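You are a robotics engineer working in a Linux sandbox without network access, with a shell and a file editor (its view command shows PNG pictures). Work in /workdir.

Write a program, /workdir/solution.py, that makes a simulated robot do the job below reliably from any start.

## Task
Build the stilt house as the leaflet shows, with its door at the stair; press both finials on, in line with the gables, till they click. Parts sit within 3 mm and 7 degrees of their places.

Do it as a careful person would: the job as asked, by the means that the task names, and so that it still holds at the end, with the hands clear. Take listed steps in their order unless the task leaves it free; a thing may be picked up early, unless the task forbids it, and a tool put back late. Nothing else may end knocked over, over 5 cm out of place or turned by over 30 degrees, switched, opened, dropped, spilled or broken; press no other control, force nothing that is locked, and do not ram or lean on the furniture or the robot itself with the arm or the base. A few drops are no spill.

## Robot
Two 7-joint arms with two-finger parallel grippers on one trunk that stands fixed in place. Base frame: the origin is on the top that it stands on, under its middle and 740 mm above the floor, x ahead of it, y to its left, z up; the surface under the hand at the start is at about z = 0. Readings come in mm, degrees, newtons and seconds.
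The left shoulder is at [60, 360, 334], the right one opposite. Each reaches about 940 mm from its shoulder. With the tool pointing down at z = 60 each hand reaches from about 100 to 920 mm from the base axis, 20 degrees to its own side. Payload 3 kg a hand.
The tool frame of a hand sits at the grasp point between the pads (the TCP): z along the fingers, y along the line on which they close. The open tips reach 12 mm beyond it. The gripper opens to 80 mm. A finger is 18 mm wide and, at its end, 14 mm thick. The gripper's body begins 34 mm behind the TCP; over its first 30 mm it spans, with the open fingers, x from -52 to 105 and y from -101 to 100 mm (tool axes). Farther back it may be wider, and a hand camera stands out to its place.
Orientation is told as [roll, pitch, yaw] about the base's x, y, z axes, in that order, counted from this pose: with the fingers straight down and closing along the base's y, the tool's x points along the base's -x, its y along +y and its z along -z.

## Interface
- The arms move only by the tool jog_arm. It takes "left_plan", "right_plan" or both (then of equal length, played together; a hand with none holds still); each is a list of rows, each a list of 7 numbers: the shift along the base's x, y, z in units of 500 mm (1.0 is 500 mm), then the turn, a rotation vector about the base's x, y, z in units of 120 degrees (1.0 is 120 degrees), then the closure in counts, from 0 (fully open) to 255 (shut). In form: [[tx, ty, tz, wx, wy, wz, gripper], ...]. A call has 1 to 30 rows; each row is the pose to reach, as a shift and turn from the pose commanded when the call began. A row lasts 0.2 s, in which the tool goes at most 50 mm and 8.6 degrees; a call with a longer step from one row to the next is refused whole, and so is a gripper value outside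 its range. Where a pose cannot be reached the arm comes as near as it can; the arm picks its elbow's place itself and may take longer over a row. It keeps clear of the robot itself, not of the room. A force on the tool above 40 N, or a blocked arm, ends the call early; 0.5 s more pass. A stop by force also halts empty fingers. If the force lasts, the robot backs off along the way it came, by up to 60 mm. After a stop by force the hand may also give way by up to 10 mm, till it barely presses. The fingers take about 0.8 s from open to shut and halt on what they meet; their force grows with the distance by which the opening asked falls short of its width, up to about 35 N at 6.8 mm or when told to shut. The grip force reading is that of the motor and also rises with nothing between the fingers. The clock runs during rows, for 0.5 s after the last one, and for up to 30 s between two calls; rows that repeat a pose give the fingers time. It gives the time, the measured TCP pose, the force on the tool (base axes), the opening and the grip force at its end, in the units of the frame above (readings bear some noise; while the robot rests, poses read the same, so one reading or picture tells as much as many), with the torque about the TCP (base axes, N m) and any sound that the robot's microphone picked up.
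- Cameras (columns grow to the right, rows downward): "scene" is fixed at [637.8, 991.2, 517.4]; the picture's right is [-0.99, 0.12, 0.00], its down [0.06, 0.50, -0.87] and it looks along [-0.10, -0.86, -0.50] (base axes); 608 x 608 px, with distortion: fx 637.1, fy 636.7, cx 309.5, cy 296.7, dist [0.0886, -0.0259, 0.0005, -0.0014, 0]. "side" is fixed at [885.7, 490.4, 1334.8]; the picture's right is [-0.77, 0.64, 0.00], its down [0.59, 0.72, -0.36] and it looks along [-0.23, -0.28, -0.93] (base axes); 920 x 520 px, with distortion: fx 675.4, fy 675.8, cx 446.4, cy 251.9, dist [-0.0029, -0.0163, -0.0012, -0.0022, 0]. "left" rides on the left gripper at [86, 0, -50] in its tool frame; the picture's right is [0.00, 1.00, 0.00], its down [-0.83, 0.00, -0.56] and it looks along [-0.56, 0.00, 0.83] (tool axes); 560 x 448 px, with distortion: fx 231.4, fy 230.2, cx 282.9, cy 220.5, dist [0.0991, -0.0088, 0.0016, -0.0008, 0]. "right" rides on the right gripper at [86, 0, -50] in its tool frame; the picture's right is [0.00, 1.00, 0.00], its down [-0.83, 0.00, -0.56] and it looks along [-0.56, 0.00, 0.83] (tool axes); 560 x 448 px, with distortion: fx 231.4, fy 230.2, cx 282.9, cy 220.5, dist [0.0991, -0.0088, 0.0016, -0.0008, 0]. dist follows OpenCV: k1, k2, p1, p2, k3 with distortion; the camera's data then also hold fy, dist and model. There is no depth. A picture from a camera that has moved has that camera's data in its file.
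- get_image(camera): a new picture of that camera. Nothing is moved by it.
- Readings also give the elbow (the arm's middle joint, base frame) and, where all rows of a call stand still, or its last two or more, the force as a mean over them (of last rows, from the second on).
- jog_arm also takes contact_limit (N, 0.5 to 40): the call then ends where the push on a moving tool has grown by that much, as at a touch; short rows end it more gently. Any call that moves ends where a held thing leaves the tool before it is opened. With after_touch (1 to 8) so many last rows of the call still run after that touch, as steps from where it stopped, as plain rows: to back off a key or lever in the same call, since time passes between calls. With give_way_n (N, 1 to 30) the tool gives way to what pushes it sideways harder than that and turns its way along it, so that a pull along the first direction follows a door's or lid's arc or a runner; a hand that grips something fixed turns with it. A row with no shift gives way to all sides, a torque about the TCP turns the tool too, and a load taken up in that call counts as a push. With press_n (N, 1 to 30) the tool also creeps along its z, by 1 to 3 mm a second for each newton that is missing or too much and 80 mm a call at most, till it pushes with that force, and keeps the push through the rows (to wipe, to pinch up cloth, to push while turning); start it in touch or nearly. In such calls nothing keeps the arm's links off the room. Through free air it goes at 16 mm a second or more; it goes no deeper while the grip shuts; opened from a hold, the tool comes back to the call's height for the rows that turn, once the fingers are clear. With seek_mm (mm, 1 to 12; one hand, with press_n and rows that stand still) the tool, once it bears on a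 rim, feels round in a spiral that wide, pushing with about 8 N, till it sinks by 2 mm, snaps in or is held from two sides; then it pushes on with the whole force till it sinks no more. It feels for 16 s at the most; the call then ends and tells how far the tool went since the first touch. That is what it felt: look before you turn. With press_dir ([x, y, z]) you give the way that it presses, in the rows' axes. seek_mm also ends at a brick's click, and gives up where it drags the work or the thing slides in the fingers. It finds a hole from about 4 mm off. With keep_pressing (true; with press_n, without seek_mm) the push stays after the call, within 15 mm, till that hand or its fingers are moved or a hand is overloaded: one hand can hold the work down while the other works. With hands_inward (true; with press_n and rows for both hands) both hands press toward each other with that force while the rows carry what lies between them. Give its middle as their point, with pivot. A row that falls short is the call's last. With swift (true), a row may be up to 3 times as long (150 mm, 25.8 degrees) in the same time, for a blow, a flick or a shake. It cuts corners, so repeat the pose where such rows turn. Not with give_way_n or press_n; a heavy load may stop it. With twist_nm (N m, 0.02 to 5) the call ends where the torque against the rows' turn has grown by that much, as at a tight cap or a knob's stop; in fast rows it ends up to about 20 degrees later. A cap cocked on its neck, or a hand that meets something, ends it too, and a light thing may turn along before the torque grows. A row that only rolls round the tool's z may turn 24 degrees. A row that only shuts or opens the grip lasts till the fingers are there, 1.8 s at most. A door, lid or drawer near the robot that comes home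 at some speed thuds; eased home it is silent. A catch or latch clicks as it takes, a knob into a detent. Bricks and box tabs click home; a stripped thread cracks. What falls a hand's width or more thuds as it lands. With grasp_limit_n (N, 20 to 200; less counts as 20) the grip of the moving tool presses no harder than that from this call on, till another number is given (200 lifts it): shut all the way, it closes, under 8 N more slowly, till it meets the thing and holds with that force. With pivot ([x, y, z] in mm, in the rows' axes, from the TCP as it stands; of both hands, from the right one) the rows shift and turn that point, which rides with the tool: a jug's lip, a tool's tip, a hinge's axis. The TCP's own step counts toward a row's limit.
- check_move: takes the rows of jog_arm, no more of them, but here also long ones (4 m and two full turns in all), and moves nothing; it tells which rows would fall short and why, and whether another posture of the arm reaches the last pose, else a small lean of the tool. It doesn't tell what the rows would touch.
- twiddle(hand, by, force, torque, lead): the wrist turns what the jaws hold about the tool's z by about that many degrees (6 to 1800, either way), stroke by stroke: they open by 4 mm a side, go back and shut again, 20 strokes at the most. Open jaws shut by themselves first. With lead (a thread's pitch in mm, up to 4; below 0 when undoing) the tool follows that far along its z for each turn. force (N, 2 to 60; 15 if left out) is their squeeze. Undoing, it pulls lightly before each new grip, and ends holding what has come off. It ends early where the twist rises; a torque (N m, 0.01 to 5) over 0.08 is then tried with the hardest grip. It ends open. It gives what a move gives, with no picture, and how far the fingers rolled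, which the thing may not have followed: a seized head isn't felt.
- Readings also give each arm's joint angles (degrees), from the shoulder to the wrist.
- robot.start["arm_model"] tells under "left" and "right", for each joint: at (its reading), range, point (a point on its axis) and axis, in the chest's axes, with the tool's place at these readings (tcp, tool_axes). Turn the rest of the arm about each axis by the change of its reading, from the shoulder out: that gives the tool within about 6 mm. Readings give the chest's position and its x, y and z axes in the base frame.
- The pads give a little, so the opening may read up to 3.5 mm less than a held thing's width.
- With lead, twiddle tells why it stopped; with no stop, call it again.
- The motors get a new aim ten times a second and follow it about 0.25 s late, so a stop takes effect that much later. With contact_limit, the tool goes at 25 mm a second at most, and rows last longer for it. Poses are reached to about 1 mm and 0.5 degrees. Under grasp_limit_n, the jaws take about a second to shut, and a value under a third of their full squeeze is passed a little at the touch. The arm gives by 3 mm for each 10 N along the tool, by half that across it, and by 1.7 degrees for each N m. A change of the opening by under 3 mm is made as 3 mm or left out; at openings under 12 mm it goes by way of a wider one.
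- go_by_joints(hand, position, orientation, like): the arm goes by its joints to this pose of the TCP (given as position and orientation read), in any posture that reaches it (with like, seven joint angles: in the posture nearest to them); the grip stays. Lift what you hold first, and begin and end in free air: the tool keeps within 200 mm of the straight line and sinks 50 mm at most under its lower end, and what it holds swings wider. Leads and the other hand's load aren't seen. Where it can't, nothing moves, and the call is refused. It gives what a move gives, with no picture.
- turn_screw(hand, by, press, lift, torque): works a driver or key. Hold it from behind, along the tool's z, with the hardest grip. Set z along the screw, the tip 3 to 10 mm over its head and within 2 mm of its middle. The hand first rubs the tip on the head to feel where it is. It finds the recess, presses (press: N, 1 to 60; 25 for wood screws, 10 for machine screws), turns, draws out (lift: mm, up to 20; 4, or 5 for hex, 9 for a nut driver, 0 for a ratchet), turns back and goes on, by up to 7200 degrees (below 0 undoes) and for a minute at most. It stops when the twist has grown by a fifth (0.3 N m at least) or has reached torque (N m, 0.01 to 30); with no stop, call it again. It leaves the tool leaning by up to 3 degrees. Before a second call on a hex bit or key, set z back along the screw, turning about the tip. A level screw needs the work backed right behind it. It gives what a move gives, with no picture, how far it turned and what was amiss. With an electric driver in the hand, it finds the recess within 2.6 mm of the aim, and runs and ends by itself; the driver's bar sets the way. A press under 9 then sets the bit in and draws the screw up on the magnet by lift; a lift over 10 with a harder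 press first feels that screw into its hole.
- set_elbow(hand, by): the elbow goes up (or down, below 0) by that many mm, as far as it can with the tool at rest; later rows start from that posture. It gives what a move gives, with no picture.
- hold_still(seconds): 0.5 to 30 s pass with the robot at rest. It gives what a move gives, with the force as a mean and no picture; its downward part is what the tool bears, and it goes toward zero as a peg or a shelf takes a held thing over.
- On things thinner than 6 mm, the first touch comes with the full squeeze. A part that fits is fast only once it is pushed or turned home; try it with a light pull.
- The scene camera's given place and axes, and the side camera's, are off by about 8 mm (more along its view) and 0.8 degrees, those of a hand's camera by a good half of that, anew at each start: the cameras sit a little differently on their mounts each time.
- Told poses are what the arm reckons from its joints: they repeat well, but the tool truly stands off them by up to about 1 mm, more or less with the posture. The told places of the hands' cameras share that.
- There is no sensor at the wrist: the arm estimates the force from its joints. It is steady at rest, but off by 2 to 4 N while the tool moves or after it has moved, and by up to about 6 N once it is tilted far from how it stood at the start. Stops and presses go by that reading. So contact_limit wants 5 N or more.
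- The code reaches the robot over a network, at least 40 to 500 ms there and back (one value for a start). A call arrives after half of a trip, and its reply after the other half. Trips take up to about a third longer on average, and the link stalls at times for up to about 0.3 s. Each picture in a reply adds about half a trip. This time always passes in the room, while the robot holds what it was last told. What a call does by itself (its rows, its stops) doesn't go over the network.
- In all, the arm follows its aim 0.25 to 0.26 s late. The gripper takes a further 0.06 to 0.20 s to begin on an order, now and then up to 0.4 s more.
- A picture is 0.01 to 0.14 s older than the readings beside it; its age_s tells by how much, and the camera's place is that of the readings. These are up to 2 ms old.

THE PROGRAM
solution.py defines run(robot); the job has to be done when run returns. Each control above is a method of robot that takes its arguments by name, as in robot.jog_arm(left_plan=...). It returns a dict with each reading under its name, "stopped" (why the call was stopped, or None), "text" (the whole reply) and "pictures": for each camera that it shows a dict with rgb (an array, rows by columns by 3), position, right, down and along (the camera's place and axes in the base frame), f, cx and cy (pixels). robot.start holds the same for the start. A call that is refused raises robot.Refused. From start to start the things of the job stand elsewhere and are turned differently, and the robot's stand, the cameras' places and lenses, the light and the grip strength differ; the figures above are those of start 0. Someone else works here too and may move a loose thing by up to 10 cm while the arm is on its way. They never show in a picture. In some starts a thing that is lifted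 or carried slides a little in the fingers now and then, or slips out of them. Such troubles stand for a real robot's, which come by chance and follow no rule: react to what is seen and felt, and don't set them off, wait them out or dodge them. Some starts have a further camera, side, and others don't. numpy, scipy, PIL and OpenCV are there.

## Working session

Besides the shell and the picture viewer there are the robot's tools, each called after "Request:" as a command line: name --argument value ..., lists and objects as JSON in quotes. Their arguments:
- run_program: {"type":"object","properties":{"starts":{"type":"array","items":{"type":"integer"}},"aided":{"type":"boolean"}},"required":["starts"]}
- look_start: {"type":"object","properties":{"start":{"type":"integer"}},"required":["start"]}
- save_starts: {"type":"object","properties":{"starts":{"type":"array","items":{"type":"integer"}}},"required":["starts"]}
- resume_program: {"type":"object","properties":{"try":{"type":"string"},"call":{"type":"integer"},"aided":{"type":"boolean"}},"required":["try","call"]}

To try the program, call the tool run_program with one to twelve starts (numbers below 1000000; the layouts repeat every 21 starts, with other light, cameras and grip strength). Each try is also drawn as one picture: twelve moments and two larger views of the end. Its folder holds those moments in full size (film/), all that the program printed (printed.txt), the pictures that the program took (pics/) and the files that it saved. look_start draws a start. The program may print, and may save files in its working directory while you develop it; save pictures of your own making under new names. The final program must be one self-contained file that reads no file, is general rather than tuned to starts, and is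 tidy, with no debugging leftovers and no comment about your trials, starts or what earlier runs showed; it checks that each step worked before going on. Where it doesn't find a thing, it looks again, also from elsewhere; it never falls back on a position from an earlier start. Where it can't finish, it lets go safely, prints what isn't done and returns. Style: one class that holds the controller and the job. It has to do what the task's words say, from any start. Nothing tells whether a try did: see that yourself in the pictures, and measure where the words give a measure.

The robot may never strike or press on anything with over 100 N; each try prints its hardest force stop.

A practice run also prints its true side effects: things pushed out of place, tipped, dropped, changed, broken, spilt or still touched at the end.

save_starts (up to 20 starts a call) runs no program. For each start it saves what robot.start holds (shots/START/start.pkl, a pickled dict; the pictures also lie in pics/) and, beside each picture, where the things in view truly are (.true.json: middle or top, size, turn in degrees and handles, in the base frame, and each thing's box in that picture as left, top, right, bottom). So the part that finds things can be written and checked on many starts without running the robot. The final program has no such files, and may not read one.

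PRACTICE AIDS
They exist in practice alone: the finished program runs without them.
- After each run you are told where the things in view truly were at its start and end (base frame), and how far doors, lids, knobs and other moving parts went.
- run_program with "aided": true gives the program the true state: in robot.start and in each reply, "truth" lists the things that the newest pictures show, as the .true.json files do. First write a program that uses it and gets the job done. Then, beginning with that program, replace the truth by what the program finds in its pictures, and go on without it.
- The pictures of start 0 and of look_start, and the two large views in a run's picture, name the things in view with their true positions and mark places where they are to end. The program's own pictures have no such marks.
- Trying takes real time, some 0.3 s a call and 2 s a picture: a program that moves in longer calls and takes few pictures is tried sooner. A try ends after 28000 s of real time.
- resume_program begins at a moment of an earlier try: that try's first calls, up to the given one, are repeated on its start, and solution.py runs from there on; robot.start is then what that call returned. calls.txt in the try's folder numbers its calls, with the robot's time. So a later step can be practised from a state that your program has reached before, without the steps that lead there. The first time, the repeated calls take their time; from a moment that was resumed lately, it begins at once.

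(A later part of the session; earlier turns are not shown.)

```bash
cd /workdir; cat src/p0*; cat dev/t37.py; cat /tmp/m3.py; cat /tmp/m2.py; cat dev/ff.sh; cat dev/build.sh
```

```text
"""Builds the stilt house with two arms and their hand cameras.

Every part is known by its shape. Its place is found by laying that shape over the pictures;
grips and ways are then chosen so that hands and arms stay clear of all that stands about.
Lengths are in mm, angles in degrees, and a pose is a 4 x 4 matrix in the base frame.
"""
import contextlib
import functools
import heapq
import itertools
from types import SimpleNamespace as Record

import cv2
import numpy as np
from numpy.linalg import inv, norm
from scipy.ndimage import maximum_filter, uniform_filter
from scipy.spatial import ConvexHull
from scipy.spatial.distance import cdist
from scipy.spatial.transform import Rotation


class StiltHouseBuilder:
    """The controller of both arms, and the job that it does.

    It works with these kinds of records:
      thing   a part or a fixture: its kind, shape and pose, the seat it is in, and whether it went astray
      seat    a step of the leaflet: the kind of part, the thing that bears it, and its pose there
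      arm     an arm's model, joints and tool, with its load; a stance is an arm as it would stand
      view    a picture with its camera
      grasp   the tool's pose on a part, with the width between the pads
      access  an arm's stances low at a part and clear above it
      plan    an arm and a grasp, with the accesses to pick a part up and to set it down
    A mishap raises RuntimeError. That ends the attempt, and the job goes on from what is then seen.
    """

    HANDS = ("left", "right")
    TOOL_DOWN = np.diag([-1.0, 1.0, -1.0, 1.0])
    CAMERA_PLACE = np.array([86.0, 0.0, -50.0])
    CAMERA_AXIS = np.array([-0.56, 0.0, 0.83])
    FULL_OPENING = 80.0
    EMPTY = 0.5  # the opening under which shut fingers hold nothing
    # The ranges of hue and of saturation, and the most brightness, where the table counts as white.
    TINTS = {"any": (0, 0, 1, 0, 0), "grey": (-60, 300, 0, 0.16, 2), "pale": (28, 65, 0.12, 0.33, 2),
             "green": (80, 135, 0.2, 1, 2), "teal": (140, 195, 0.2, 1, 2), "red": (-12, 12, 0.4, 1, 2),
             "clay": (8, 31, 0.28, 0.9, 2), "brown": (10, 62, 0.27, 0.8, 0.66),
             "tan": (30, 39.5, 0.3, 0.55, 2), "yellow": (38, 52, 0.36, 1, 2)}
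    COLOURS = list(TINTS)
    RACKS = {"wall rack": ("window wall", "door wall", "gable", "gable"), "stilt rack": ("stilt",) * 4}
    FIXTURES = (*RACKS, "leaflet")
    # Whence each hand looks over its side: the point aimed at, distance, heading and dip.
    OUTLOOKS = {"right": [((500, -170, 0), 400, 10, 72), ((520, -170, 0), 400, 90, 65),
                          ((490, -130, 0), 420, 160, 58)],
                "left": [((580, 430, 0), 400, 0, 75), ((600, 450, 0), 400, -70, 80),
                         ((520, 200, 0), 420, -90, 70), ((320, 430, 0), 420, -170, 62),
                         ((330, 130, 50), 420, -160, 60)]}
    # Points along the edges of a unit cube.
    CUBE_EDGES = np.array([np.roll((share, a, b), k) for a in (0, 1) for b in (0, 1)
                           for k in range(3) for share in np.linspace(0, 1, 30)])
    DEPTH_GRID = 4  # pixels to a cell of a depth map
    LEAST_MERIT = 0.35  # from which a part counts as made out in the pictures
    SHALLOW = (9.6, 10.4, 11.2, 12)  # how far the tool stays back from a flat part held by its edges
    SMALL = 45  # the radius up to which a part may be tumbled, or gripped anyhow
    FAIR_COST = 150  # from which it is better to lay a part down and grip it anew
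    NUDGES = (0, 0, 2, -2, 4, -4)  # how far aside of its aim, along the pads, a part is set in at each try
    PASSING_SLACK = 12  # how much wider than a part the fingers open when it goes from hand to hand
    TRAVEL_GAP = 14.0  # the room that an arm on its way keeps to all else
    PORCH_HEIGHTS = (170, 240, 310, 390)  # to which a tool rises before it goes across
    LOW_PORCH_HEIGHTS = (100, 135)  # those that are tried first with a part in hand
    ROW_SHIFT, CARRYING_SHIFT, ROW_TURN = 45.0, 16.0, 8.0  # the longest steps from row to row

    def __init__(self, robot):
        self.robot = robot
        self.random = np.random.default_rng(0)
        self.shapes = self.make_shapes()
        self.arms = {hand: self.make_arm(hand) for hand in self.HANDS}
        self.feet = self.foot_balls()
        self.things, self.missing, self.seats = [], [], []
        self.board = self.table = None
        self.clicked = False
        self.note_readings(robot.start)

"""least modelled gap between a hand and the house along recorded jogs"""
import sys,re; sys.path.insert(0,'/workdir/dev')
from rp import *
def scan(name,lo,hi,limit=6):
    run,R,SN=records(name); cps=sorted(int(re.search(r'cp_(\d+)',f).group(1)) for f in glob.glob(run+'/cp_*.pkl')); c=max(x for x in cps if x<=lo)
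    b=from_cp(f'{run}/cp_{c}.pkl'); H=[t for t in b.things if t.seat]; bias={h:a.bias for h,a in b.arms.items()}
    for a in b.arms.values(): a.load=None
    for n in range(c,hi+1):
        name,kw,rep=R[n]
        if name=='get_image': continue
        if n>=lo and name=='jog_arm':
            h=[k for k in kw if 'plan' in k][0][:-5]; a=b.arms[h]; op=max(a.opening,rep[h+'_gripper_width']); P=[a.tool]+[b.moved(a.tool,np.array(r[:3])*500,np.array(r[3:6])*120) for r in kw[h+'_plan']]
            Q=[p for x in zip(P,P[1:]) for p in b.line(*x,3)]
            g=[(min((b.box_gap(b.hand_boxes(op)[k:k+1],p,[t],limit),k,t.kind) for k in range(10) for t in H),p[:3,3]) for p in Q if b.box_gap(b.hand_boxes(op),p,H,limit)<limit]
            if g: m=min(g,key=lambda x:x[0][0]); print(' ',n,h,'gap %.1f box %d %s'%m[0],'at',m[1].round())
        elif n>=lo and name=='go_by_joints':
            a=b.arms[kw['hand']]; print(' ',n,'swing',kw['hand'],a.joints.round().tolist(),'->',np.round(rep[kw['hand']+'_joint angles']).tolist(),'gap %.0f'%b.hand_gap(a.tool,a.opening,H,60))
        b.note_readings(rep)
if __name__=='__main__':
    for x in sys.argv[1:]:
        name,lo,hi=x.split(':'); print(name); scan(name,int(lo),int(hi))
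# test only: lets small parts fall on the board as near to the house as the hand gets
_insert = B.insert
def near_house(s, arm, rng):
    t = arm.load; found = []
    for _ in range(400):
        p = rng.uniform(-92, 92, 2); out = max(abs(p[0]) - 71, abs(p[1] - 23) - (59 if t.kind == 'finial' else 48))
        if not 3 < out < 32: continue
        T = s.spun(rng.uniform(0, 360)) @ s.pose(turn=(rng.uniform(-10, 10), rng.uniform(-30, 65), 0)) @ s.TOOL_DOWN @ arm.grasp
        q = s.changed(t, pose=T); T = s.moved(T, (*(s.carry(s.board.pose, np.array([*p, 0]))[:2] - s.middle(q)[:2]), rng.uniform(35, 75) - s.lowest(q)))
        if s.hand_gap(T @ inv(arm.grasp), arm.width + 10, s.standing(t)) > 4 and not s.overlap(t, T, s.standing(t)): found.append((out, T))
    for out, T in sorted(found, key=lambda x: x[0]):
        if plan := s.plan_move(t, [T]): return plan, T, out
    return None, None, None
def insert(s, arm, seat, twin):
    seat.forced = getattr(seat, 'forced', 0) + 1
    if seat.forced <= {'finial': 2, 'jar': 1, 'stair': 1}.get(seat.kind, 0):
        plan, T, out = near_house(s, arm, np.random.default_rng(s.robot.n))
        if plan:
            t = arm.load; s.travel(arm, plan.place.top); s.glide(arm, plan.place.low.tool, 10, contact_limit=12); s.release(arm, plan.place)
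            print('DROP injected at', s.middle(t), 'out %.0f' % out); seat.mishaps -= 1; t.pose = s.landed(t); s.lose(t, 'was dropped for a test')
    _insert(s, arm, seat, twin)
B.insert = insert
def _where(s, r, c, t):
    p = s.carry(inv(s.board.pose), s.middle(t)); print('  FOUND', t.kind, p, 'out %.0f' % max(abs(p[0]) - 71, abs(p[1] - 23) - 59))
wrap('seek', _where)
wrap('close_on', lambda s, r, c, arm, t, g, poses: print('  GRIP', t.kind, 'rough' if g.rough else 'plain', 'g%.0f w%.1f' % (g.cost, g.width), r, arm.opening))
RESUME='041_start190/cp_557'
def MAIN(s):
    s.things += s.missing; s.missing = []; s.seats = s.make_seats(); s.seats[12].clicked = s.seats[13].clicked = True
    for a in s.arms.values(): a.sightings = []; a.eye = np.eye(4); a.white = None; a.vain = []; s.look(a)
    t, = [f for f in s.of_kind('finial') if not f.seat]; s.things = s.without(s.things, [t])
    views = s.look_over('right') + s.look_over('left'); s.calibrate_roughly(views)
    for a in s.arms.values(): s.park(a)
    s.calibrate(views, [x for x in s.things if x.kind != 'leaflet'], (4, 3, 2, 1.5, 1.5))
    s.things.append(t); s.miss(t); s.find_missing()
    for _ in range(5):
        if s.open_seats(): s.work_on(s.open_seats()[0])
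#!/bin/bash
cd /workdir/dev; export OMP_NUM_THREADS=1 OPENBLAS_NUM_THREADS=1
echo ${@:-$(seq 0 20)} | tr ' ' '\n' | xargs -P2 -n1 timeout 400 python fake.py 2>&1 | grep --line-buffered -v "^Trying"
#!/bin/bash
# build.sh final | dev ["extra python" | file]
cd /workdir
cat $(ls src/p*.py | LC_ALL=C sort) > solution.py
if [ "$1" != final ]; then cat dev/harness.py >> solution.py; if [ -f "$2" ]; then cat "$2" >> solution.py; else echo -e "$2" >> solution.py; fi; fi
python -c "import solution"
```

```bash
cd /workdir; cat src/p3* src/p4*; cat dev/fake.py; cat dev/t35.py; cat dev/rp.py | head -80
```

```text
    # ------------------------------------------------------------------ the arms

    def make_arm(self, hand):
        start = self.robot.start
        model = start["arm_model"][hand]
        chest = self.pose(start["chest position"])
        chest[:3, :3] = np.transpose(start["chest axes"])
        home = self.pose(model["tcp"])
        home[:3, :3] = Rotation.from_matrix(np.transpose(model["tool_axes"])).as_matrix()
        return Record(name=hand, at=np.array(model["at"]), limits=np.array(model["range"]),
                      points=self.carry(chest, np.array(model["point"])), home=chest @ home,
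                      axes=self.unit(np.array(model["axis"]) @ chest[:3, :3].T),
                      eye=np.eye(4), sightings=[], bias=np.zeros(3), white=None,
                      vain=[], view=None, closure=0,
                      load=None, grasp=None, first_grasp=None, width=0, askew=False)

    def note_readings(self, reply):
        for hand, arm in self.arms.items():
            arm.told = self.pose(reply[f"{hand}_position"])
            arm.told[:3, :3] = Rotation.from_euler(
                "xyz", reply[f"{hand}_orientation"], degrees=True).as_matrix()
            arm.told = arm.told @ self.TOOL_DOWN
            arm.tool = self.moved(arm.told, arm.bias)
            arm.joints = np.array(reply[f"{hand}_joint angles"], float)
            arm.opening = reply[f"{hand}_gripper_width"]
            arm.force = np.array(reply[f"{hand}_wrist_force"], float)
            if arm.load:
                arm.load.pose = arm.tool @ arm.grasp

    def other(self, arm):
        return self.arms["left" if arm.name == "right" else "right"]

    @staticmethod
    def chain(arm, joints):
        """The tool's pose, and a point and the axis of each joint, at these angles."""
        turns = Rotation.from_rotvec(arm.axes * np.radians(joints - arm.at)[:, None]).as_matrix()
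        link, points, axes = np.eye(4), np.empty((7, 3)), np.empty((7, 3))
        for k, turn in enumerate(turns):
            points[k] = link[:3, :3] @ arm.points[k] + link[:3, 3]
            axes[k] = link[:3, :3] @ arm.axes[k]
            link[:3, :3] = link[:3, :3] @ turn
            link[:3, 3] = points[k] - link[:3, :3] @ arm.points[k]
        return link @ arm.home, points, axes

    def solve(self, arm, goal, joints, rounds=8):
        """Joint angles near the given ones that reach a pose, or None."""
        low, high = arm.limits[:, 0] + 2, arm.limits[:, 1] - 2
        for _ in range(rounds):
            tool, points, axes = self.chain(arm, joints)
            shift, turn = self.difference(tool, goal)
            if norm(shift) < 1 and norm(turn) < 0.5:
                return joints
            error = np.concatenate([shift / 300, np.radians(turn)])
            error *= min(1, 0.5 / norm(error))
            rates = np.hstack([np.cross(axes, tool[:3, 3] - points) / 300, axes]).T
            for _ in range(2):
                step = np.degrees(rates.T @ np.linalg.solve(rates @ rates.T + 1e-3 * np.eye(6),
                                                            error))
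                stuck = ((joints <= low) & (step < 0)) | ((joints >= high) & (step > 0))
                if not stuck.any():
                    break
                rates[:, stuck] = 0
            joints = np.clip(joints + step, low, high)
        return None

    def posture_for(self, arm, goal):
        """Joint angles for a pose, found from the plain posture that faces it."""
        x, y, _ = goal[:3, 3] - 200 * goal[:3, 2] - arm.points[0]
        joints = np.array([np.degrees(np.arctan2(y, x)) * arm.axes[0, 2], 10, 0, 125, 0, 45, 0])
        tool, _, axes = self.chain(arm, joints)
        twist = self.twist(tool, goal) * np.sign(axes[6, 2])
        middle = arm.limits[6].mean()
        joints[6] = np.clip((twist - middle + 180) % 360 - 180 + middle, *arm.limits[6])
        return self.solve(arm, goal, joints, rounds=25)

    @staticmethod
    def twist(start, end):
        """The part about the vertical of the turn between two poses."""
        turn = end[..., :2, :3] @ start[:2, :3].T
        return np.degrees(np.arctan2(turn[..., 1, 0] - turn[..., 0, 1], turn[..., 0, 0] + turn[..., 1, 1]))

    def link_balls(self, arm):
        """Rows of middle and radius that enclose the arm from its elbow to its flange."""
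        tool, points, axes = self.chain(arm, arm.joints)
        elbow, wrist, flange = points[3], points[4], points[6]
        back = axes[4] * np.sign(axes[4] @ (elbow - wrist))
        balls = [(*points[2], 72), (*elbow, 75), (*wrist, 56)]
        balls += [(*(wrist + back * length), 60) for length in (90, 170, 250, 330)]
        balls += [(*(wrist + back * length + axes[5] * side), 52)
                  for length in (0, 80) for side in (-70, 70)]
        balls += [(*(flange - tool[:3, 2] * length), 52) for length in (50, 105, 145)]
        return np.array(balls)

    def foot_balls(self):
        """Rows of middle and radius that enclose the columns under both shoulders."""
        return np.array([(x + ahead, y, z, radius) for x, y, _ in
                         (arm.points[0] for arm in self.arms.values())
                         for ahead, z, radius in ((-25, 20, 105), (0, 110, 70), (0, 190, 68),
                                                  (0, 260, 75), (0, 335, 125))])

    def arm_balls(self, arm):
        """Rows of middle and radius that enclose the arm with its hand and its load."""
        hand = np.array([(0, -70, -70, 52), (0, 0, -70, 58), (0, 70, -70, 52), (0, 0, -130, 90),
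                         (85, 0, -55, 30), (0, -35, -10, 38), (0, 35, -10, 38)], float)
        if arm.load:
            hand = np.vstack([hand, [*self.carry(arm.grasp, arm.load.shape.middle),
                                     arm.load.shape.radius]])
        hand[:, :3] = self.carry(arm.tool, hand[:, :3])
        return np.vstack([self.link_balls(arm), hand])

    @staticmethod
    def hand_boxes(opening):
        """The hand in its tool frame as boxes by two corners; the first four are the fingers."""
        half = opening / 2
        return np.array([[(-9.5, half, -10), (9.5, half + 15, 12)],
                         [(-9.5, -half - 15, -10), (9.5, -half, 12)],
                         [(-11, half, -36), (11, half + 26, -10)],
                         [(-11, -half - 26, -36), (11, -half, -10)],
                         [(-21, -102, -52), (21, 102, -34)],
                         [(-32, -104, -105), (32, 104, -52)],
                         [(-53, -18, -88), (-27, 18, -37)],
                         [(70, -16, -90), (107, 16, -43)],
                         [(30, -8, -100), (75, 8, -65)],
                         [(-47, -100, -155), (47, 100, -100)]], float)

    # ------------------------------------------------------------------ moving

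    def rows(self, arm, poses):
        """The rows that lead a tool from where it stands through these poses."""
        return [[*(shift / 500).tolist(), *(turn / 120).tolist(), arm.closure]
                for shift, turn in (self.difference(arm.tool, pose) for pose in poses)]

    def line(self, start, end, step=ROW_SHIFT):
        """Poses a row apart on the straight way between two poses."""
        shift, turn = self.difference(start, end)
        count = int(max(norm(shift) / step, norm(turn) / self.ROW_TURN)) + 1
        return [self.moved(start, shift * k / count, turn * k / count) for k in range(1, count + 1)]

    def note_move(self, reply):
        """Takes in the reply to a move. Tells whether the move went to its end."""
        self.note_readings(reply)
        self.clicked |= any(sound in str(reply.get("heard")) for sound in ("snap", "click"))
        for arm in self.arms.values():
            if arm.load and arm.opening < (self.EMPTY if arm.askew else arm.width - 3.5):
                self.note_slip(arm)
        return not reply["stopped"] and "out of reach" not in reply["text"]

    def note_slip(self, arm):
        """Ends the attempt as the fingers close in: their part has left them, or has turned in them."""
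        self.note_readings(self.robot.hold_still(seconds=0.5))
        if arm.opening < self.EMPTY:
            self.lose(arm.load, "has left the fingers")
        arm.askew = True
        raise RuntimeError(f"the {arm.load.kind} has turned in the fingers")

    def jog(self, arm, poses, **options):
        """Leads a tool through poses. Tells whether it went to their end without a stop."""
        for first in range(0, len(poses), 20):
            plan = {f"{arm.name}_plan": self.rows(arm, poses[first:first + 20])}
            if not self.note_move(self.robot.jog_arm(**plan, **options)):
                return False
        return True

    def change_posture(self, arm, joints):
        """Brings an arm into another posture, with its tool where it is."""
        turn = Rotation.from_matrix((arm.told @ self.TOOL_DOWN)[:3, :3])
        try:
            return self.note_move(self.robot.go_by_joints(
                hand=arm.name, position=arm.told[:3, 3].tolist(),
                orientation=turn.as_euler("xyz", degrees=True).tolist(), like=joints.tolist()))
        except self.robot.Refused:
            arm.vain.append(arm.tool)
            return False

    def glide(self, arm, goal, step=ROW_SHIFT, **options):
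        return self.jog(arm, self.line(arm.tool, goal, step), **options)

    def set_opening(self, arm, opening):
        arm.closure = int(round(255 * (1 - min(opening, self.FULL_OPENING) / self.FULL_OPENING)))
        self.jog(arm, [arm.tool])

    def arc(self, arm, start, end, twist):
        """Poses a row apart on a way round the shoulder, turning about the vertical by twist."""
        centre = arm.points[0, :2]
        near, far = (complex(*(pose[:2, 3] - centre)) for pose in (start, end))
        sweep = np.angle(far / near)
        _, swing = self.difference(start, self.moved(end, turn=(0, 0, -twist)))
        rise = end[2, 3] - start[2, 3]
        length = norm([abs(far) - abs(near), sweep * max(abs(near), abs(far)), rise])
        count = int(max(length / self.ROW_SHIFT, norm([twist, norm(swing)]) / self.ROW_TURN)) + 1
        poses = []
        for share in np.arange(1, count + 1) / count:
            place = near * np.exp(1j * sweep * share) * (1 + (abs(far / near) - 1) * share) - near
            poses.append(self.moved(self.moved(start, turn=swing * share),
                                    (place.real, place.imag, rise * share), (0, 0, twist * share)))
        return poses

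    def view_pose(self, target, distance, heading, dip):
        """The tool pose from which the camera looks at a point along a heading, dipping by dip."""
        tool = self.spun(heading) @ self.pose(turn=(0, dip - 56, 0)) @ self.TOOL_DOWN
        camera = self.CAMERA_PLACE + distance * self.CAMERA_AXIS
        return self.moved(tool, np.asarray(target) - tool[:3, :3] @ camera)

"""kinematic stand-in: plans the whole job on a saved layout without pictures"""
import sys; sys.path.insert(0,'/workdir/dev'); sys.path.insert(0,'/tmp')
from off import *
from scipy.spatial import ConvexHull
from scipy.spatial.transform import Rotation
import json,traceback
def layout(s):
    th={}
    for f in sum([glob.glob(f'/workdir/shots/{k}/pics/*.true.json') for k in (s+21,s)],[]):
        for t in json.load(open(f))['things']:
            key=[k for k in th if k[0]==t['name'] and norm(np.subtract(k[1],t['centre']))<10]
            th[key[0] if key else (t['name'],tuple(t['centre']))]=t
    b=B(NS(Refused=KeyError,start=pickle.load(open(f'/workdir/shots/{s}/start.pkl','rb')))); b.things=[true_thing(b,t) for t in th.values()]
    for h,a in b.arms.items(): b.make_view(a,b.robot.start['pictures'][h])
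    P=np.vstack([b.carry(t.pose,t.shape.corners)[:,:2] for t in b.things]); b.table=P.min(0),P.max(0)
    for r in b.RACKS: b.add_rack(r)
    if not any(t.kind=='leaflet' for t in b.things): b.things.append(b.make_thing('leaflet',b.pose(*({10:((230,62,0),(0,0,4))}.get(s) or ((225,50,0),(0,0,0))))))
    b.board=b.of_kind('board')[0]
    return b
def toppled(b,t,T):
    if t.kind not in('stair','jar') or b.lowest(b.changed(t,pose=T))>5: return T
    c=np.array([0,6.3,21] if t.kind=='stair' else [0,0,17.]); P=t.shape.corners-c; R=T[:3,:3].copy()
    for k in range(900):
        Q=P@R.T; v=Q[Q[:,2].argmin()]; ax=np.cross(v,(0,0,1.))
        if norm(ax)>1e-6: R=Rotation.from_rotvec(ax/norm(ax)*(0.01 if k<600 else 0.001)).as_matrix()@R
    N=np.eye(4); N[:3,:3]=R; N[:3,3]=b.carry(T,c)-R@c
    return b.raised(N,-b.lowest(b.changed(t,pose=N)))
def faked(b,log):
    b.rowcount=0
    def jog(arm,poses,**k):
        b.rowcount+=len(poses)+3
        st=b.follow(arm,poses)
        if st is None: log.append(f'!reach {arm.name}'); return False
        if poses: arm.tool,arm.joints=poses[-1],st[-1].joints
        arm.opening=80*(1-arm.closure/255) if arm.closure<255 else arm.width if arm.load else b.width
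        if arm.load: arm.load.pose=arm.tool@arm.grasp
        g=b.gap_between(arm,b.other(arm))
        if g<5 and not b.passing: log.append(f'!arms {g:.0f}')
        if k.get('press_n',0)>3: b.clicked=True
        return True
    b.jog=jog
    def cp(arm,j): arm.joints=j; b.rowcount+=13; b.resets+=1; return True
    b.change_posture=cp; b.resets=0
    park=b.park; b.parks=0
    def pk(arm,*o): b.parks+=1; return park(arm,*o)
    b.park=pk
    def look(arm): arm.view=b.changed(b.imagined_view(arm,b.other(arm)),tool=arm.tool); return arm.view
    b.look=look; b.fit=lambda *a,**k:None; b.merit=lambda *a,**k:0.9; b.search_about=lambda *a,**k:0.9; b.take_stock=lambda:None
    grip=b.grip; close=b.close_on
    def co(arm,t,g,poses): b.width=g.width; return close(arm,t,g,poses)
    b.close_on=co; ho=b.hand_over
    def h(plan): log.append(f'PASS {plan.first.arm.name[0]} w{plan.first.grasp.width}>{plan.second.grasp.width} leans {b.lean(plan.giving.near.tool,(0,0,-1)):.0f}/{b.lean(plan.taking.near.tool,(0,0,-1)):.0f}'); b.passing=True; ho(plan); b.passing=False
    b.hand_over=h; b.passing=False
    def seek(t): log.append('SEEK'); t.pose=toppled(b,t,t.last); return []
    b.seek=seek; miss=b.miss
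    def m(t): t.last=t.pose; miss(t)
    b.miss=m; b.check_things=lambda *a:None
    def g(t,p):
        grip(t,p); a,c=p.pick.low,p.place.low
        log.append(f"{t.kind[:4]} {p.arm.name[0]} {b.lean(a.tool,(0,0,-1)):.0f}/{b.lean(c.tool,(0,0,-1)):.0f} c{p.cost:.0f}"+''.join(f' g{x:.0f}' for x in [min(b.hand_gap(e.tool,e.opening,b.standing(t)) for e in(a,c))] if x<8))
    b.grip=g
    lower=b.lower
    def l(arm,goal,entry):
        if len(b.free_spots(arm.load))>=0: log[-1]+=' v%d/%d'%tuple(b.visible_edges(a.view,arm.load,b.things)[3].sum() for a in(arm,b.other(arm)))
        return lower(arm,goal,entry)
    b.lower=l
    pd=b.put_down
    def p(plan): pd(plan); log[-1]+=f' ASIDE'
    b.put_down=p
if __name__=='__main__':
    for s in map(int,sys.argv[1:]):
        b=layout(s); log=[]; faked(b,log); t0=time.time()
        try: b.build(); b.clear_hands()
        except Exception as e: log.append('FAIL '+(str(e) if isinstance(e,RuntimeError) else traceback.format_exc()))
        print(s,f'{time.time()-t0:.0f}s {b.rowcount*.2:.0f}s r{b.resets} p{b.parks}','; '.join(l for l in log if not (l[:6] in('stil r','gabl r','floo l','roof l','wind r','door r') and ' g' not in l and '/0 ' not in l[-6:]+' ' and 'ASIDE' not in l)),flush=True)
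"""share of small parts fallen on the board beside the built house that some hand can lift"""
import sys; sys.path.insert(0,'/workdir/dev')
from fake import *
import os
KIND_=os.environ.get('KIND','finial')
def built(s,kind):
    b=layout(s); b.seats=b.make_seats(); used=[]
    last=[k for k,x in enumerate(b.seats) if x.kind==kind][-1]
    for seat in b.seats[:last]:
        t=b.without(b.of_kind(seat.kind),used)[0]; t.pose=b.home(seat); t.seat=seat; used.append(t)
    for a in b.arms.values():
        st=b.stance(a,b.pose((480,np.sign(a.points[0,1])*440,320))@b.TOOL_DOWN); a.tool,a.joints=st.tool,st.joints
    t=b.without(b.of_kind(kind),used)[0]; t.astray=True
    return b,t
RESTS={'finial':[(0,90,0),(-99,0,0),(0,90,0),(-99,0,0),(0,0,0)],'jar':[(0,0,0),(90,0,0),(114,0,0),(180,0,0)],'stair':[(0,0,0),(0,90,0),(-90,0,0),(135.8,0,0)]}
def sample(b,t,rng):
    while True:
        k=rng.integers(len(RESTS[t.kind])); T=b.spun(rng.uniform(0,360))@b.pose(turn=RESTS[t.kind][k]); p=rng.uniform(-88,88,2)
        if abs(p[0])<52 and abs(p[1]-23)<36: continue
        q=b.changed(t,pose=T); T=b.moved(T,(*(b.carry(b.board.pose,np.array([*p,0]))[:2]-b.middle(q)[:2]),18-b.lowest(q)))
        P=b.carry(b.raised(T,.5),t.shape.cloud.T)
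        if not any(b.within(o,P).any() for o in b.standing(t)): return T,k,p
def go(s):
    b,t=built(s,KIND_); rng=np.random.default_rng(s); out=[]
    for n in range(int(os.environ.get('N',6))):
        t.pose,k,p=sample(b,t,rng); t0=time.time()
        plan=b.can_lift(t)
        out.append((s,n,k,p,plan and (plan.arm.name[0],round(plan.grasp.width,1),plan.grasp.rough,round(b.lean(plan.pick.low.tool,(0,0,-1))),round(plan.grasp.cost)),time.time()-t0))
    return out
if __name__=='__main__':
    from multiprocessing import Pool
    with Pool(2) as P: R=sum(P.map(go,[int(x) for x in sys.argv[2:]] or range(21),1),[])
    pickle.dump(R,open(sys.argv[1],'wb'))
    out=lambda p:max(abs(p[0])-71,abs(p[1]-23)-59)
    for lo,hi in ((-30,-10),(-10,0),(0,10),(10,60)):
        Q=[r for r in R if lo<=out(r[3])<hi]; print(lo,hi,sum(bool(r[4]) for r in Q),'/',len(Q),'rough',sum(bool(r[4] and r[4][2]) for r in Q),'weak',sum(bool(r[4] and r[4][2] and r[4][4]>130) for r in Q))
    print('cpu',np.mean([r[5] for r in R]).round(1),max(r[5] for r in R))
"""offline access to recorded tries"""
from off import *
def records(run):
    run=glob.glob(f'/workdir/runs/{run}*')[0] if not run.startswith('/') else run
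    f=open(run+'/replay.pkl','rb'); R=[]; SN=[]
    while True:
        try: r=pickle.load(f)
        except Exception: break
        (SN if r[0]=='snap' else R).append(r)
    return run,R,SN
def decode(rep):
    rep=dict(rep); rep['pictures']={k:dict(p,rgb=cv2.imdecode(p['rgb'],1)) for k,p in rep['pictures'].items()}; return rep
def from_state(st,start):
    b=B(NS(start=start))
    b.things=[NS(**dict(t,shape=b.shapes[t['kind']])) for t in st['things']]; b.board=([t for t in b.things if t.kind=='board']+[None])[0]
    for h,a in b.arms.items():
        vars(a).update(st['arms'][h])
        if isinstance(a.load,int): a.load=b.things[a.load]
    return b
def views_between(b,R,lo,hi):
    V={}
    for n in range(lo,hi+1):
        name,kw,rep=R[n]
        if name=='get_image': V[n]=b.make_view(b.arms[kw['camera']],decode(rep)['pictures'][kw['camera']])
        elif 'left_position' in rep: b.note_readings(rep)
    return V
def snap(R,sn):
    """sn: a snap record -> builder, views, subject things"""
    _,tag,st=sn; b=from_state(st,st.get('start') or START(R)); V=[]
    for d in st['views']:
        pic=decode(R[d['call']][2])['pictures'][d['arm']]
        V.append(NS(**dict(d,arm=b.arms[d['arm']],maps=None,focus=np.array([pic['f'],pic['fy']]),centre=np.array([pic['cx'],pic['cy']]),image=cv2.GaussianBlur(pic['rgb'].astype(np.float32),(0,0),0.5))))
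    return b,V,[b.things[i] if isinstance(i,int) else NS(**dict(i,shape=b.shapes[i['kind']])) for i in st['subjects']]
def START(R):
    return R[0][2] if 'arm_model' in R[0][2] else pickle.load(open('/workdir/shots/0/start.pkl','rb'))
def table_of(s, st):
    if isinstance(st.get('table'), tuple): return st['table']
    E = st['table']; P = np.mgrid[0:900:5, -700:900:5].reshape(2, -1).T; P = P[(P @ E[:, :2].T + E[:, 2]).max(1) < 0]
    P = np.vstack([P] + [s.carry(t.pose, t.shape.corners)[:, :2] for t in s.things if not t.astray]); return P.min(0), np.minimum(P.max(0), (750, 900))
def from_cp(path):
    st=pickle.load(open(path,'rb')); start=dict(st['start']); b=from_state(st,start); b.robot.Refused=KeyError
    b.table=table_of(b,st); b.missing=[NS(**dict(t,shape=b.shapes[t['kind']])) for t in st.get('missing',[])]
    pics=pickle.load(open('/workdir/shots/0/start.pkl','rb'))['pictures']
    for h,a in b.arms.items():
        keep=dict(vars(a)); a.sightings=[]; a.told=a.tool=b.pose(START0[h+'_position'])@b.TOOL_DOWN; v=b.make_view(a,pics[h]); vars(a).update(keep); a.view=v
        if not hasattr(a,'vain'): a.vain=[]
    b.seats=b.make_seats()
    for t in b.things:
        if isinstance(t.seat,int): t.seat=b.seats[t.seat]
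    b.make_seats=lambda:b.seats
    return b
START0=pickle.load(open('/workdir/shots/0/start.pkl','rb'))
```

```bash
cd /workdir; sed -n 1,252p src/p2*; cat dev/harness.py
```

```text
    # ------------------------------------------------------------------ the parts' shapes

    def make_shape(self, solids, paint, lines=(), step=1.5, symmetry=1, hooks=(), **facts):
        """Samples the edges and the skin of a union of convex solids.

        paint names the colour at a point with a normal; lines are outlines on the faces,
        each with its face's normal; hooks are the places of windows along x. The facts are kept
        with the shape: its main colour, and its pinches. A pinch is a point, the line along which
        the fingers close on it, the width there, how far the tool may stay back, and any extra cost.
        """
        hulls = [ConvexHull(corners) for corners in solids]
        planes = [np.unique(hull.equations.round(4), axis=0) for hull in hulls]
        edges, skin = [], []
        for index, hull in enumerate(hulls):
            others = planes[:index] + planes[index + 1:]
            edges.append(self.outer_edges(hull, others, step))
            skin.append(self.outer_skin(hull, others, 2 * step))
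        for outline, normal in lines:
            ends = np.roll(outline, -1, axis=0) if len(outline) > 2 else outline[1:]
            edges += [self.edge_samples(a, b, normal, normal, step) for a, b in zip(outline, ends)]
        edges, skin = (self.random.permutation(np.vstack(rows)) for rows in (edges, skin))
        colours = np.array([self.COLOURS.index(paint(row[:3], row[3:])) for row in skin])
        painted = np.nonzero(colours)[0]
        ranks = [np.count_nonzero(colours[:k] == colours[k]) for k in painted]
        spots = painted[np.argsort(ranks, kind="stable")]
        corners = np.vstack(solids)
        low, high = corners.min(axis=0), corners.max(axis=0)
        return Record(planes=planes, edges=edges, skin=skin[spots], colours=colours[spots], corners=corners,
                      cloud=np.float32(np.vstack([corners, edges[:, :3], skin[:, :3]]).T.copy()),
                      middle=(low + high) / 2, half=(high - low) / 2, radius=norm(high - low) / 2,
                      step=step, hooks=hooks, grasps=None, grasp_step=10, round=symmetry > 4,
                      twins=[self.spun(360 * k / symmetry) for k in range(symmetry)], **facts)

    def edge_samples(self, start, end, normal, other_normal, step):
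        """Rows of point, direction and the normals of the two faces that meet there."""
        count = max(1, round(norm(end - start) / step))
        points = start + np.outer((np.arange(count) + 0.5) / count, end - start)
        rest = np.concatenate([self.unit(end - start), normal, other_normal])
        return np.hstack([points, np.tile(rest, (count, 1))])

    def covered(self, solids, points):
        """Which points lie within any of the solids."""
        return np.any([self.depth_in(planes, points) > 0 for planes in solids]
                      + [np.zeros(len(points), bool)], axis=0)

    def outer_edges(self, hull, others, step):
        """A solid's edges, without those that are buried or where a face goes on flat."""
        normals, rows = hull.equations[:, :3], []
        for face, neighbours in enumerate(hull.neighbors):
            for corner, other in enumerate(neighbours):
                if other > face and normals[face] @ normals[other] < 0.9999:
                    start, end = hull.points[np.delete(hull.simplices[face], corner)]
                    rows.append(self.edge_samples(start, end, normals[face], normals[other], step))
        rows = np.vstack(rows)
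        points, first, second = rows[:, :3], rows[:, 6:9], rows[:, 9:]
        keep = ~(self.covered(others, points + 0.2 * first)
                 & self.covered(others, points + 0.2 * second))
        for face, other in ((first, second), (second, first)):
            beyond = points + 0.5 * self.unit(other - face * (face * other).sum(1)[:, None])
            keep &= (self.covered(others, beyond + 0.1 * face)
                     | ~self.covered(others, beyond - 0.1 * face))
        return rows[keep]

    def some_faces(self, hull, count):
        """Faces of a solid, drawn by lot in keeping with their sizes."""
        triangles = hull.points[hull.simplices]
        areas = norm(np.cross(*(triangles[:, k] - triangles[:, 0] for k in (1, 2))), axis=1)
        return self.random.choice(len(areas), count, p=areas / areas.sum())

    def outer_skin(self, hull, others, step):
        """Rows of point and normal, strewn over the free faces of a solid."""
        faces = self.some_faces(hull, int(hull.area / step ** 2))
        shares = self.random.dirichlet((1, 1, 1), len(faces))
        points = np.einsum("nk,nkd->nd", shares, hull.points[hull.simplices[faces]])
        normals = hull.equations[faces, :3]
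        return np.hstack([points, normals])[~self.covered(others, points + 0.2 * normals)]

    def make_shapes(self):
        return {"board": self.board_shape(), "stilt": self.stilt_shape(),
                "floor": self.floor_shape(), "window wall": self.wall_shape(door=False),
                "door wall": self.wall_shape(door=True), "gable": self.gable_shape(),
                "jar": self.jar_shape(), "stair": self.stair_shape(), "roof": self.roof_shape(),
                "finial": self.finial_shape(), "leaflet": self.leaflet_shape(),
                "stilt rack": self.rack_shape(178, 30, 18), "wall rack": self.rack_shape(197, 104, 16)}

    def rack_shape(self, length, width, height):
        solids = [self.prism(self.rectangle(0, 0, length, width), 4, height),
                  self.prism(self.rectangle(0, 0, length + 20, width + 20), 0, 4)]
        return self.make_shape(solids, lambda *_: "pale", step=2)

    def on_top(self, outlines, height, up=1.0):
        """Lines on a level face."""
        return [(self.on_plane(outline, height), np.array([0, 0, up])) for outline in outlines]

    def on_both_faces(self, outlines):
        """Lines on both faces of a wall or a gable."""
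        return [(self.on_plane(outline, 2.5 * side, 1), np.array([0, side, 0.0]))
                for outline in outlines for side in (-1, 1)]

    def board_shape(self):
        holes = [self.rectangle(x, y, 12.4, 12.4) for x in (-44, 44) for y in (2, 44)]
        yard = self.oval(15.3, -60.9, (53.3, 30.5), 48)
        marks = [self.rectangle(0, -53.5, 33, 55), self.oval(47, -62, 10.4, 24)]
        marks += [np.array(pair) for pair in zip(yard, np.roll(yard, -1, axis=0))
                  if abs(pair[0][0] + pair[1][0]) > 36 or pair[0][1] < -60]

        def paint(point, normal):
            if normal[2] < 0.5:
                return "any"
            in_yard = norm((point[:2] - (15.3, -60.9)) / (53.3, 30.5)) < 1
            return "pale" if in_yard else "green"

        return self.make_shape([self.prism(self.rounded(190, 190, 11.6), 0, 18)], paint,
                               self.on_top(holes + marks, 18), step=3, colour="green")

    def stilt_shape(self):
        solids = [self.prism(self.rectangle(0, 0, 11.8, 11.8), 0, 60),
                  self.turned([(3.4, 60), (3.4, 68), (1.7, 71)])]
        return self.make_shape(solids, lambda point, _: "brown" if point[2] < 60.1 else "any",
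                               colour="brown", symmetry=4, pinches=[
                                   ((0, 0, z), axis, 12, (0, 7, 11, 15)) for z in (50, 40, 25, 10)
                                   for axis in np.eye(3)[:2]]
                               + [((x, y, 35.5), (0, 0, 1), 71, (7, 10))
                                  for x, y in [(0, 0), *self.oval(0, 0, 6, 4)]])

    def floor_shape(self):
        signs = list(itertools.product((-1, 1), repeat=2))
        holes = [self.oval(44 * x, 21 * y, 3.7, 12) for x, y in signs]
        holes += [self.rectangle(34 * x, 35.5 * y, 20.4, 5.4) for x, y in signs]
        holes += [self.rectangle(x, 0, 5.4, 36.4) for x in (-59.5, 59.5)]
        solids = [self.prism(self.rounded(142, 96, 3), 0, 8),
                  self.prism(self.rectangle(0, 0, 55.8, 5.8), 8, 36)]
        return self.make_shape(
            solids, lambda point, normal: "tan" if abs(normal[2]) > 0.5 and point[2] < 9 else "any",
            self.on_top(holes, 8) + self.on_top(holes, 0, -1), step=2.5, colour="tan", symmetry=2,
            pinches=[((x, 0, 24), (0, 1, 0), 6, (0, 5)) for x in (0, -15, 15)]
            + [((x, 42 * side, 4), (0, 0, 1), 8, (0,), self.FAIR_COST)
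               for x in (0, -62, 62) for side in (-1, 1)])

    def windows(self, places):
        return [self.rectangle(x, 28, *size) for x in places for size in ((22.5, 26.6), (16, 20))]

    def wall_shape(self, door):
        places = (-36, 36) if door else (-36, 0, 36)
        outlines = self.windows(places) + [[(-56, 45.6), (56, 45.6)]]
        boards = [self.rectangle(0, 25, 111.8, 50)]
        if door:
            outlines += [[(x, 0), (x, 42)] for x in (-15.2, 15.2)] + [[(-15, 42), (15, 42)]]
            boards = [self.rectangle(x, 25, 43.9, 50) for x in (-33.95, 33.95)]
            boards.append(self.rectangle(0, 44.5, 24, 11))
        boards += [self.rectangle(x, -4, 20, 8) for x in (-34, 34)]

        def paint(point, normal):
            x, _, z = point
            framed = min(abs(x - place) for place in places) < 12 and abs(z - 28) < 14
            framed |= door and abs(x) < 16
            return "any" if framed or abs(normal[1]) < 0.5 or not 0 < z < 45 else "teal"

        by_faces = [(x, 42) for x in (0, -18, 18, -45, 45)] + [(x, 4) for x in (-45, 45)]
        by_edges = [(-34, 21, 58), (34, 21, 58), (-56, 25, 50), (56, 25, 50),
                    (0, 44.5, 11) if door else (0, 25, 50)]
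        return self.make_shape([self.prism(board, -2.5, 2.5, 1) for board in boards], paint,
                               self.on_both_faces(outlines), step=2, colour="teal", symmetry=2, hooks=places,
                               pinches=[((x, 0, z), (0, 1, 0), 5, (0,)) for x, z in by_faces]
                               + [((x, 0, z), (0, 0, 1), width, self.SHALLOW) for x, z, width in by_edges])

    def gable_shape(self):
        outline = [(-38.9, 0), (38.9, 0), (38.9, 50), (3, 93), (-3, 93), (-38.9, 50)]
        boards = [outline, self.rectangle(0, -4, 36, 8)]
        outlines = self.windows([0]) + [[(-39, 46.8), (39, 46.8)], [(-36, 52), (36, 52)]]

        def paint(point, normal):
            x, _, z = point
            framed = abs(x) < 12 and abs(z - 28) < 14
            return "any" if framed or abs(normal[1]) < 0.5 or not 0 < z < 46 else "yellow"

        return self.make_shape([self.prism(board, -2.5, 2.5, 1) for board in boards], paint,
                               self.on_both_faces(outlines), step=2, colour="yellow", symmetry=2, hooks=[0],
                               pinches=[((x, 0, z), (0, 1, 0), 5, (0,))
                                        for x, z in ((0, 70), (0, 78), (0, 87), (-28, 45), (28, 45), (0, 4))]
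                               + [((0, 0, -11.5), (1, 0, 0), 36, self.SHALLOW)])

    def jar_shape(self):
        profiles = ([(9.6, 0), (9.6, 5)], [(9.6, 5), (14.5, 16), (14.5, 23.5), (9.1, 30)],
                    [(9.1, 30), (10.6, 33)])
        return self.make_shape([self.turned(profile) for profile in profiles],
                               lambda _, normal: "clay" if abs(normal[2]) < 0.9 else "any",
                               self.on_top([self.oval(0, 0, 8)], 33), colour="clay", symmetry=24,
                               pinches=[((0, 0, 20), (x, y, 0), 29, (0, 5, 8))
                                        for x, y in self.oval(0, 0, 1, 24)[:12]]
                               + [((0, 0, 16.5), (0, 0, 1), 33, (3,))])

    def stair_shape(self):
        heights = 15 + 10.5 * np.arange(5)
        solids = [self.prism(self.rectangle(0, 10.8 * (k - 2), 32, 10.8), 0, height)
                  for k, height in enumerate(heights)]
        return self.make_shape(solids, lambda _, normal: "grey" if normal[1] > -0.5 else "any",
                               colour="grey", pinches=[((0, y, z), (1, 0, 0), 32, (0, 6))
                                                       for y, z in ((8, 36), (0, 28), (16, 46))]
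                               + [((0, 11, 17), (1, 0, 0), 32, (0, 6), 30),
                                  ((0, 0, 10), (0, 1, 0), 54, (10, 16)),
                                  ((0, 21.6, 28.5), (0, 0, 1), 57, (0, 10))])

    def roof_shape(self):
        solids = [self.prism([(-8, 60.8), (8, 60.8), (8, 82), (-8, 82)], -71, 71, 0)]
        for side in (-1, 1):
            slope = [(59.1 * side, 0), (53.9 * side, 0), (0, 64.1), (0, 70.3)]
            solids += [self.prism(slope, -71, 71, 0),
                       self.turned([(3, 82), (3, 88), (1.8, 90)], 57 * side)]

        def paint(point, normal):
            return "red" if point[2] < 82.1 and normal[2] > -0.1 else "any"

        return self.make_shape(solids, paint, step=2.5, colour="red", symmetry=2,
                               pinches=[((x, 0, 76), (0, 1, 0), 16, (0, 4)) for x in (0, -20, 20)]
                               + [((x, 48 * side, 10), (0, 0.766 * side, 0.643), 4, (0,))
                                  for x in (0, -60, 60) for side in (-1, 1)])

    def finial_shape(self):
        solids = [self.prism(self.rectangle(0, 0, 16, 16), 0, 12)]
        for side in (-1, 1):
            along = np.array([side * np.sin(np.radians(35.5)), np.cos(np.radians(35.5))])
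            across = np.array([along[1], -along[0]])
            arm = [(0, 17.6) + along * a + across * b for a in (-8.5, 18.85) for b in (-2.25, 2.25)]
            solids.append(self.prism(arm, -2, 2, 0))
        slants = [np.array([0, np.cos(angle), side * np.sin(angle)])
                  for angle in np.radians((22, 32, 42)) for side in (-1, 1)]
        socket = (self.on_plane(self.oval(0, 0, 3.15, 12), 0), np.array([0, 0, -1.0]))
        return self.make_shape(solids, lambda *_: "yellow", [socket], step=1, colour="yellow",
                               symmetry=2, pinches=[((0, 0, z), axis, 16, (3, 6, 9, 12))
                                                    for z in (9, 11) for axis in np.eye(3)[:2]]
                               + [((0, 0, 17.1), (0, 0, 1), 34.3, (6, 9, 12))]
                               + [((0, 0, 6), axis, abs(axis) @ (0, 16, 12), (7, 10), self.FAIR_COST)
                                  for axis in slants])

    def leaflet_shape(self):
        solids = [self.prism([(-96, 0), (96, 0), (-55, 264), (-60, 264)], -210, 210, 1)]
        face = self.pose((96, 0, 0), (0, -29.8, 0)) @ self.pose(turn=(69.3, 69.3, 69.3))
        prints = [("red", 127, 56, 24), ("red", -25, 64, 12), ("red", 153, 149, 10),
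                  ("green", -150, 228, 16), ("green", -50, 208, 14), ("green", -152, 116, 14),
                  ("green", 50, 206, 12), ("green", 152, 204, 10)]

        def paint(point, normal):
            place = self.carry(inv(face), point)[:2]
            gap, colour = min((norm(place - (x, y)) - size, tint) for tint, x, y, size in prints)
            facing = normal @ face[:3, 2] > 0.9
            return colour if facing and gap < 0 else "grey" if facing and gap > 40 else "any"

        outlines = [self.rectangle(127, 47.5, 68, 69), self.rectangle(127.5, 56.5, 53, 43)]
        lines = [(self.carry(face, self.on_plane(outline, 0)), face[:3, 2]) for outline in outlines]
        return self.make_shape(solids, paint, lines, step=4, colour="red")



# ================= dev harness =================
import pickle, time, os, sys, traceback
np.set_printoptions(precision=1, suppress=True, linewidth=200)
_print = print; _log = []
def print(*a, loud=False, **k):
    if not _log: _log.append(open('log.txt', 'w'))
    _print(*a, file=_log[0], flush=True, **k)
    if loud or str(a[0]).startswith(('Trying', 'Not done', 'FAIL', 'END', 'MISHAPS')): _print(*a, **k)
class Rec:
    fuse = None
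    def jog_arm(s, **kw):
        """test only: lets a load go after it has been carried some way"""
        key = s.fuse and s.fuse[0] + '_plan'
        if key in kw and kw[key][0][6] == 255 and len(kw) == 1:
            rows = np.array(kw[key]); way = np.cumsum(norm(np.diff(rows[:, :3] * 500, axis=0, prepend=np.zeros((1, 3))), axis=1))
            if way[-1] < s.fuse[1]: s.fuse[1] -= way[-1]
            else:
                k = int(np.argmax(way >= s.fuse[1])); rows = kw[key][:k + 2]; c = max(0, int(255 * (1 - (s.fuse[2] + 14) / 80))); s.fuse = None
                rows = [r[:6] + [c if i >= k else 255] for i, r in enumerate(rows)]; jog = s.__getattr__('jog_arm')
                jog(**{key: rows + rows[-1:] * 3}); rep = jog(**{key: [[0] * 6 + [255]]})
                print('DROP injected at call', s.n, np.round(rep[key[:-4] + 'position']))
                return dict(rep, stopped='the held thing left the tool')
        return s.__getattr__('jog_arm')(**kw)
    def __init__(s, robot): s.r = robot; s.start = robot.start; s.n = 0; s.f = open('replay.pkl', 'wb'); s.last = None; s.dump('start', {}, robot.start); s.Refused = robot.Refused; s.clock = 0
    def dump(s, name, kw, rep):
        rep = dict(rep); rep['pictures'] = {k: dict(p, rgb=cv2.imencode('.png', p['rgb'])[1]) for k, p in (rep.get('pictures') or {}).items()}
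        pickle.dump((name, kw, rep), s.f); s.f.flush()
    def __getattr__(s, name):
        def call(**kw):
            try: rep = getattr(s.r, name)(**kw)
            except s.Refused as e: print(f'   [{s.n}] REFUSED {name} {str(e)[:100]}'); raise
            s.n += 1; s.dump(name, kw, rep); s.last = rep; s.clock = rep.get('clock', s.clock)
            if name != 'get_image':
                extra = [l for l in rep['text'].split('\n') if 'sound' in l or 'heard' in l or 'out of reach' in l]
                if rep.get('stopped') or extra: print(f'   [{s.n}] {name} stopped={str(rep.get("stopped"))[:150]}', *[e[:150] for e in extra])
            return rep
        return call
B = StiltHouseBuilder
def wrap(name, after=None, before=None):
    if not hasattr(B, name): return
    f = getattr(B, name)
    def g(s, *a, **k):
        c = before(s, *a, **k) if before else None
        r = f(s, *a, **k)
        if after: after(s, r, c, *a, **k)
        return r
    setattr(B, name, g)
def dd(s, a, b): return '%s %s' % s.difference(a, b)
def _merit(s, r, c, *a, **k): s.m = r
wrap('merit', _merit)
exec(open('/workdir/dev/logs.py').read())
def plain(t): return dict(vars(t), shape=None, seat=getattr(t.seat, 'number', t.seat))
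def index(s, t): return ([i for i, x in enumerate(s.things) if x is t] + [t and plain(t)])[0]
def state(s, full=False):
    arms = {h: dict(vars(a), view=None, load=index(s, a.load), sightings=a.sightings[:10] if full else []) for h, a in s.arms.items()}
    return dict(things=[plain(t) for t in s.things], missing=[plain(t) for t in s.missing], table=s.table, arms=arms, start={k: v for k, v in s.start0.items() if k != 'pictures'} if full else None)
def checkpoint(s, tag): pickle.dump(state(s, True), open(f'cp_{tag}.pkl', 'wb'))
def snapshot(s, tag, views, subjects):
    if not isinstance(s.robot, Rec): return
    st = state(s); st['views'] = [dict(vars(v), arm=v.arm.name, image=None, maps=None, tints=None, relief=None) for v in views]; st['subjects'] = [index(s, t) for t in subjects]; st['call'] = s.robot.n
    pickle.dump(('snap', tag, st), s.robot.f)
def _look(s, r, c, *a): r.call = s.robot.n
wrap('look', _look)
def caller():
    f = sys._getframe()
    while f.f_code.co_name in ('caller', '<lambda>', 'g', '<genexpr>', '<listcomp>'): f = f.f_back
    return f.f_code.co_name
wrap('merit', lambda s, r, c, t, views: caller() != 'find' and snapshot(s, caller(), views, [t]))
wrap('fit', before=lambda s, views, groups, *a, **k: caller() != 'find' and snapshot(s, 'pre ' + caller(), views, groups[0][0] if groups else []))
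def table_of(s, st):
    if isinstance(st.get('table'), tuple): return st['table']
    E = st['table']; P = np.mgrid[0:900:5, -700:900:5].reshape(2, -1).T; P = P[(P @ E[:, :2].T + E[:, 2]).max(1) < 0]
    P = np.vstack([P] + [s.carry(t.pose, t.shape.corners)[:, :2] for t in s.things if not t.astray]); return P.min(0), np.minimum(P.max(0), (750, 900))
def restore(robot, path):
    now = robot.hold_still(seconds=0.5); sts = [pickle.load(open(f'/workdir/runs/{p}.pkl', 'rb')) for p in path.split()]
    st = min(sts, key=lambda st: sum(norm(a['told'][:3, 3] - now[h + '_position']) for h, a in st['arms'].items())); live = robot.start; robot.start = st['start']; s = B(robot); s.start0 = st['start']
    for h, a in s.arms.items(): vars(a).update(st['arms'][h])
    s.things = [Record(**dict({'astray': False, **t}, shape=s.shapes[t['kind']])) for t in st['things']]; s.board = s.of_kind('board')[0]; s.table = table_of(s, st); s.missing = [Record(**dict(t, shape=s.shapes[t['kind']])) for t in st.get('missing', [])]
    for a in s.arms.values(): a.load = s.things[a.load] if isinstance(a.load, int) else None
    s.note_readings(now)
    for a in s.arms.values(): s.look(a)
    return s
_seats = B.make_seats
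def seats(s):
    L = _seats(s)
    for k, x in enumerate(L): x.number = k
    for t in s.things:
        if isinstance(t.seat, int): t.seat = L[t.seat]
    return L[:globals().get('LIMIT', 99)]
B.make_seats = seats
def run(robot):
    robot = Rec(robot) if 'replaying' not in vars(type(robot)) else robot; t0 = time.time()
    if globals().get('RESUME'):
        s = restore(robot, RESUME); s.take_stock = lambda: None
    else:
        s = B(robot); s.start0 = robot.start
    globals()['S'] = s
    try: (globals().get('MAIN') or B.run)(s)
    except Exception as e: print('FAIL', e if type(e) is RuntimeError else traceback.format_exc()[-900:])
    checkpoint(s, robot.n)
    print(f'END clock {robot.clock:.0f} cpu {time.process_time():.0f} real {time.time() - t0:.0f} calls {robot.n}')
    print('MISHAPS', [(x.kind, x.mishaps) for x in s.seats if x.mishaps], 'OPEN', [x.kind for x in s.open_seats()])
```

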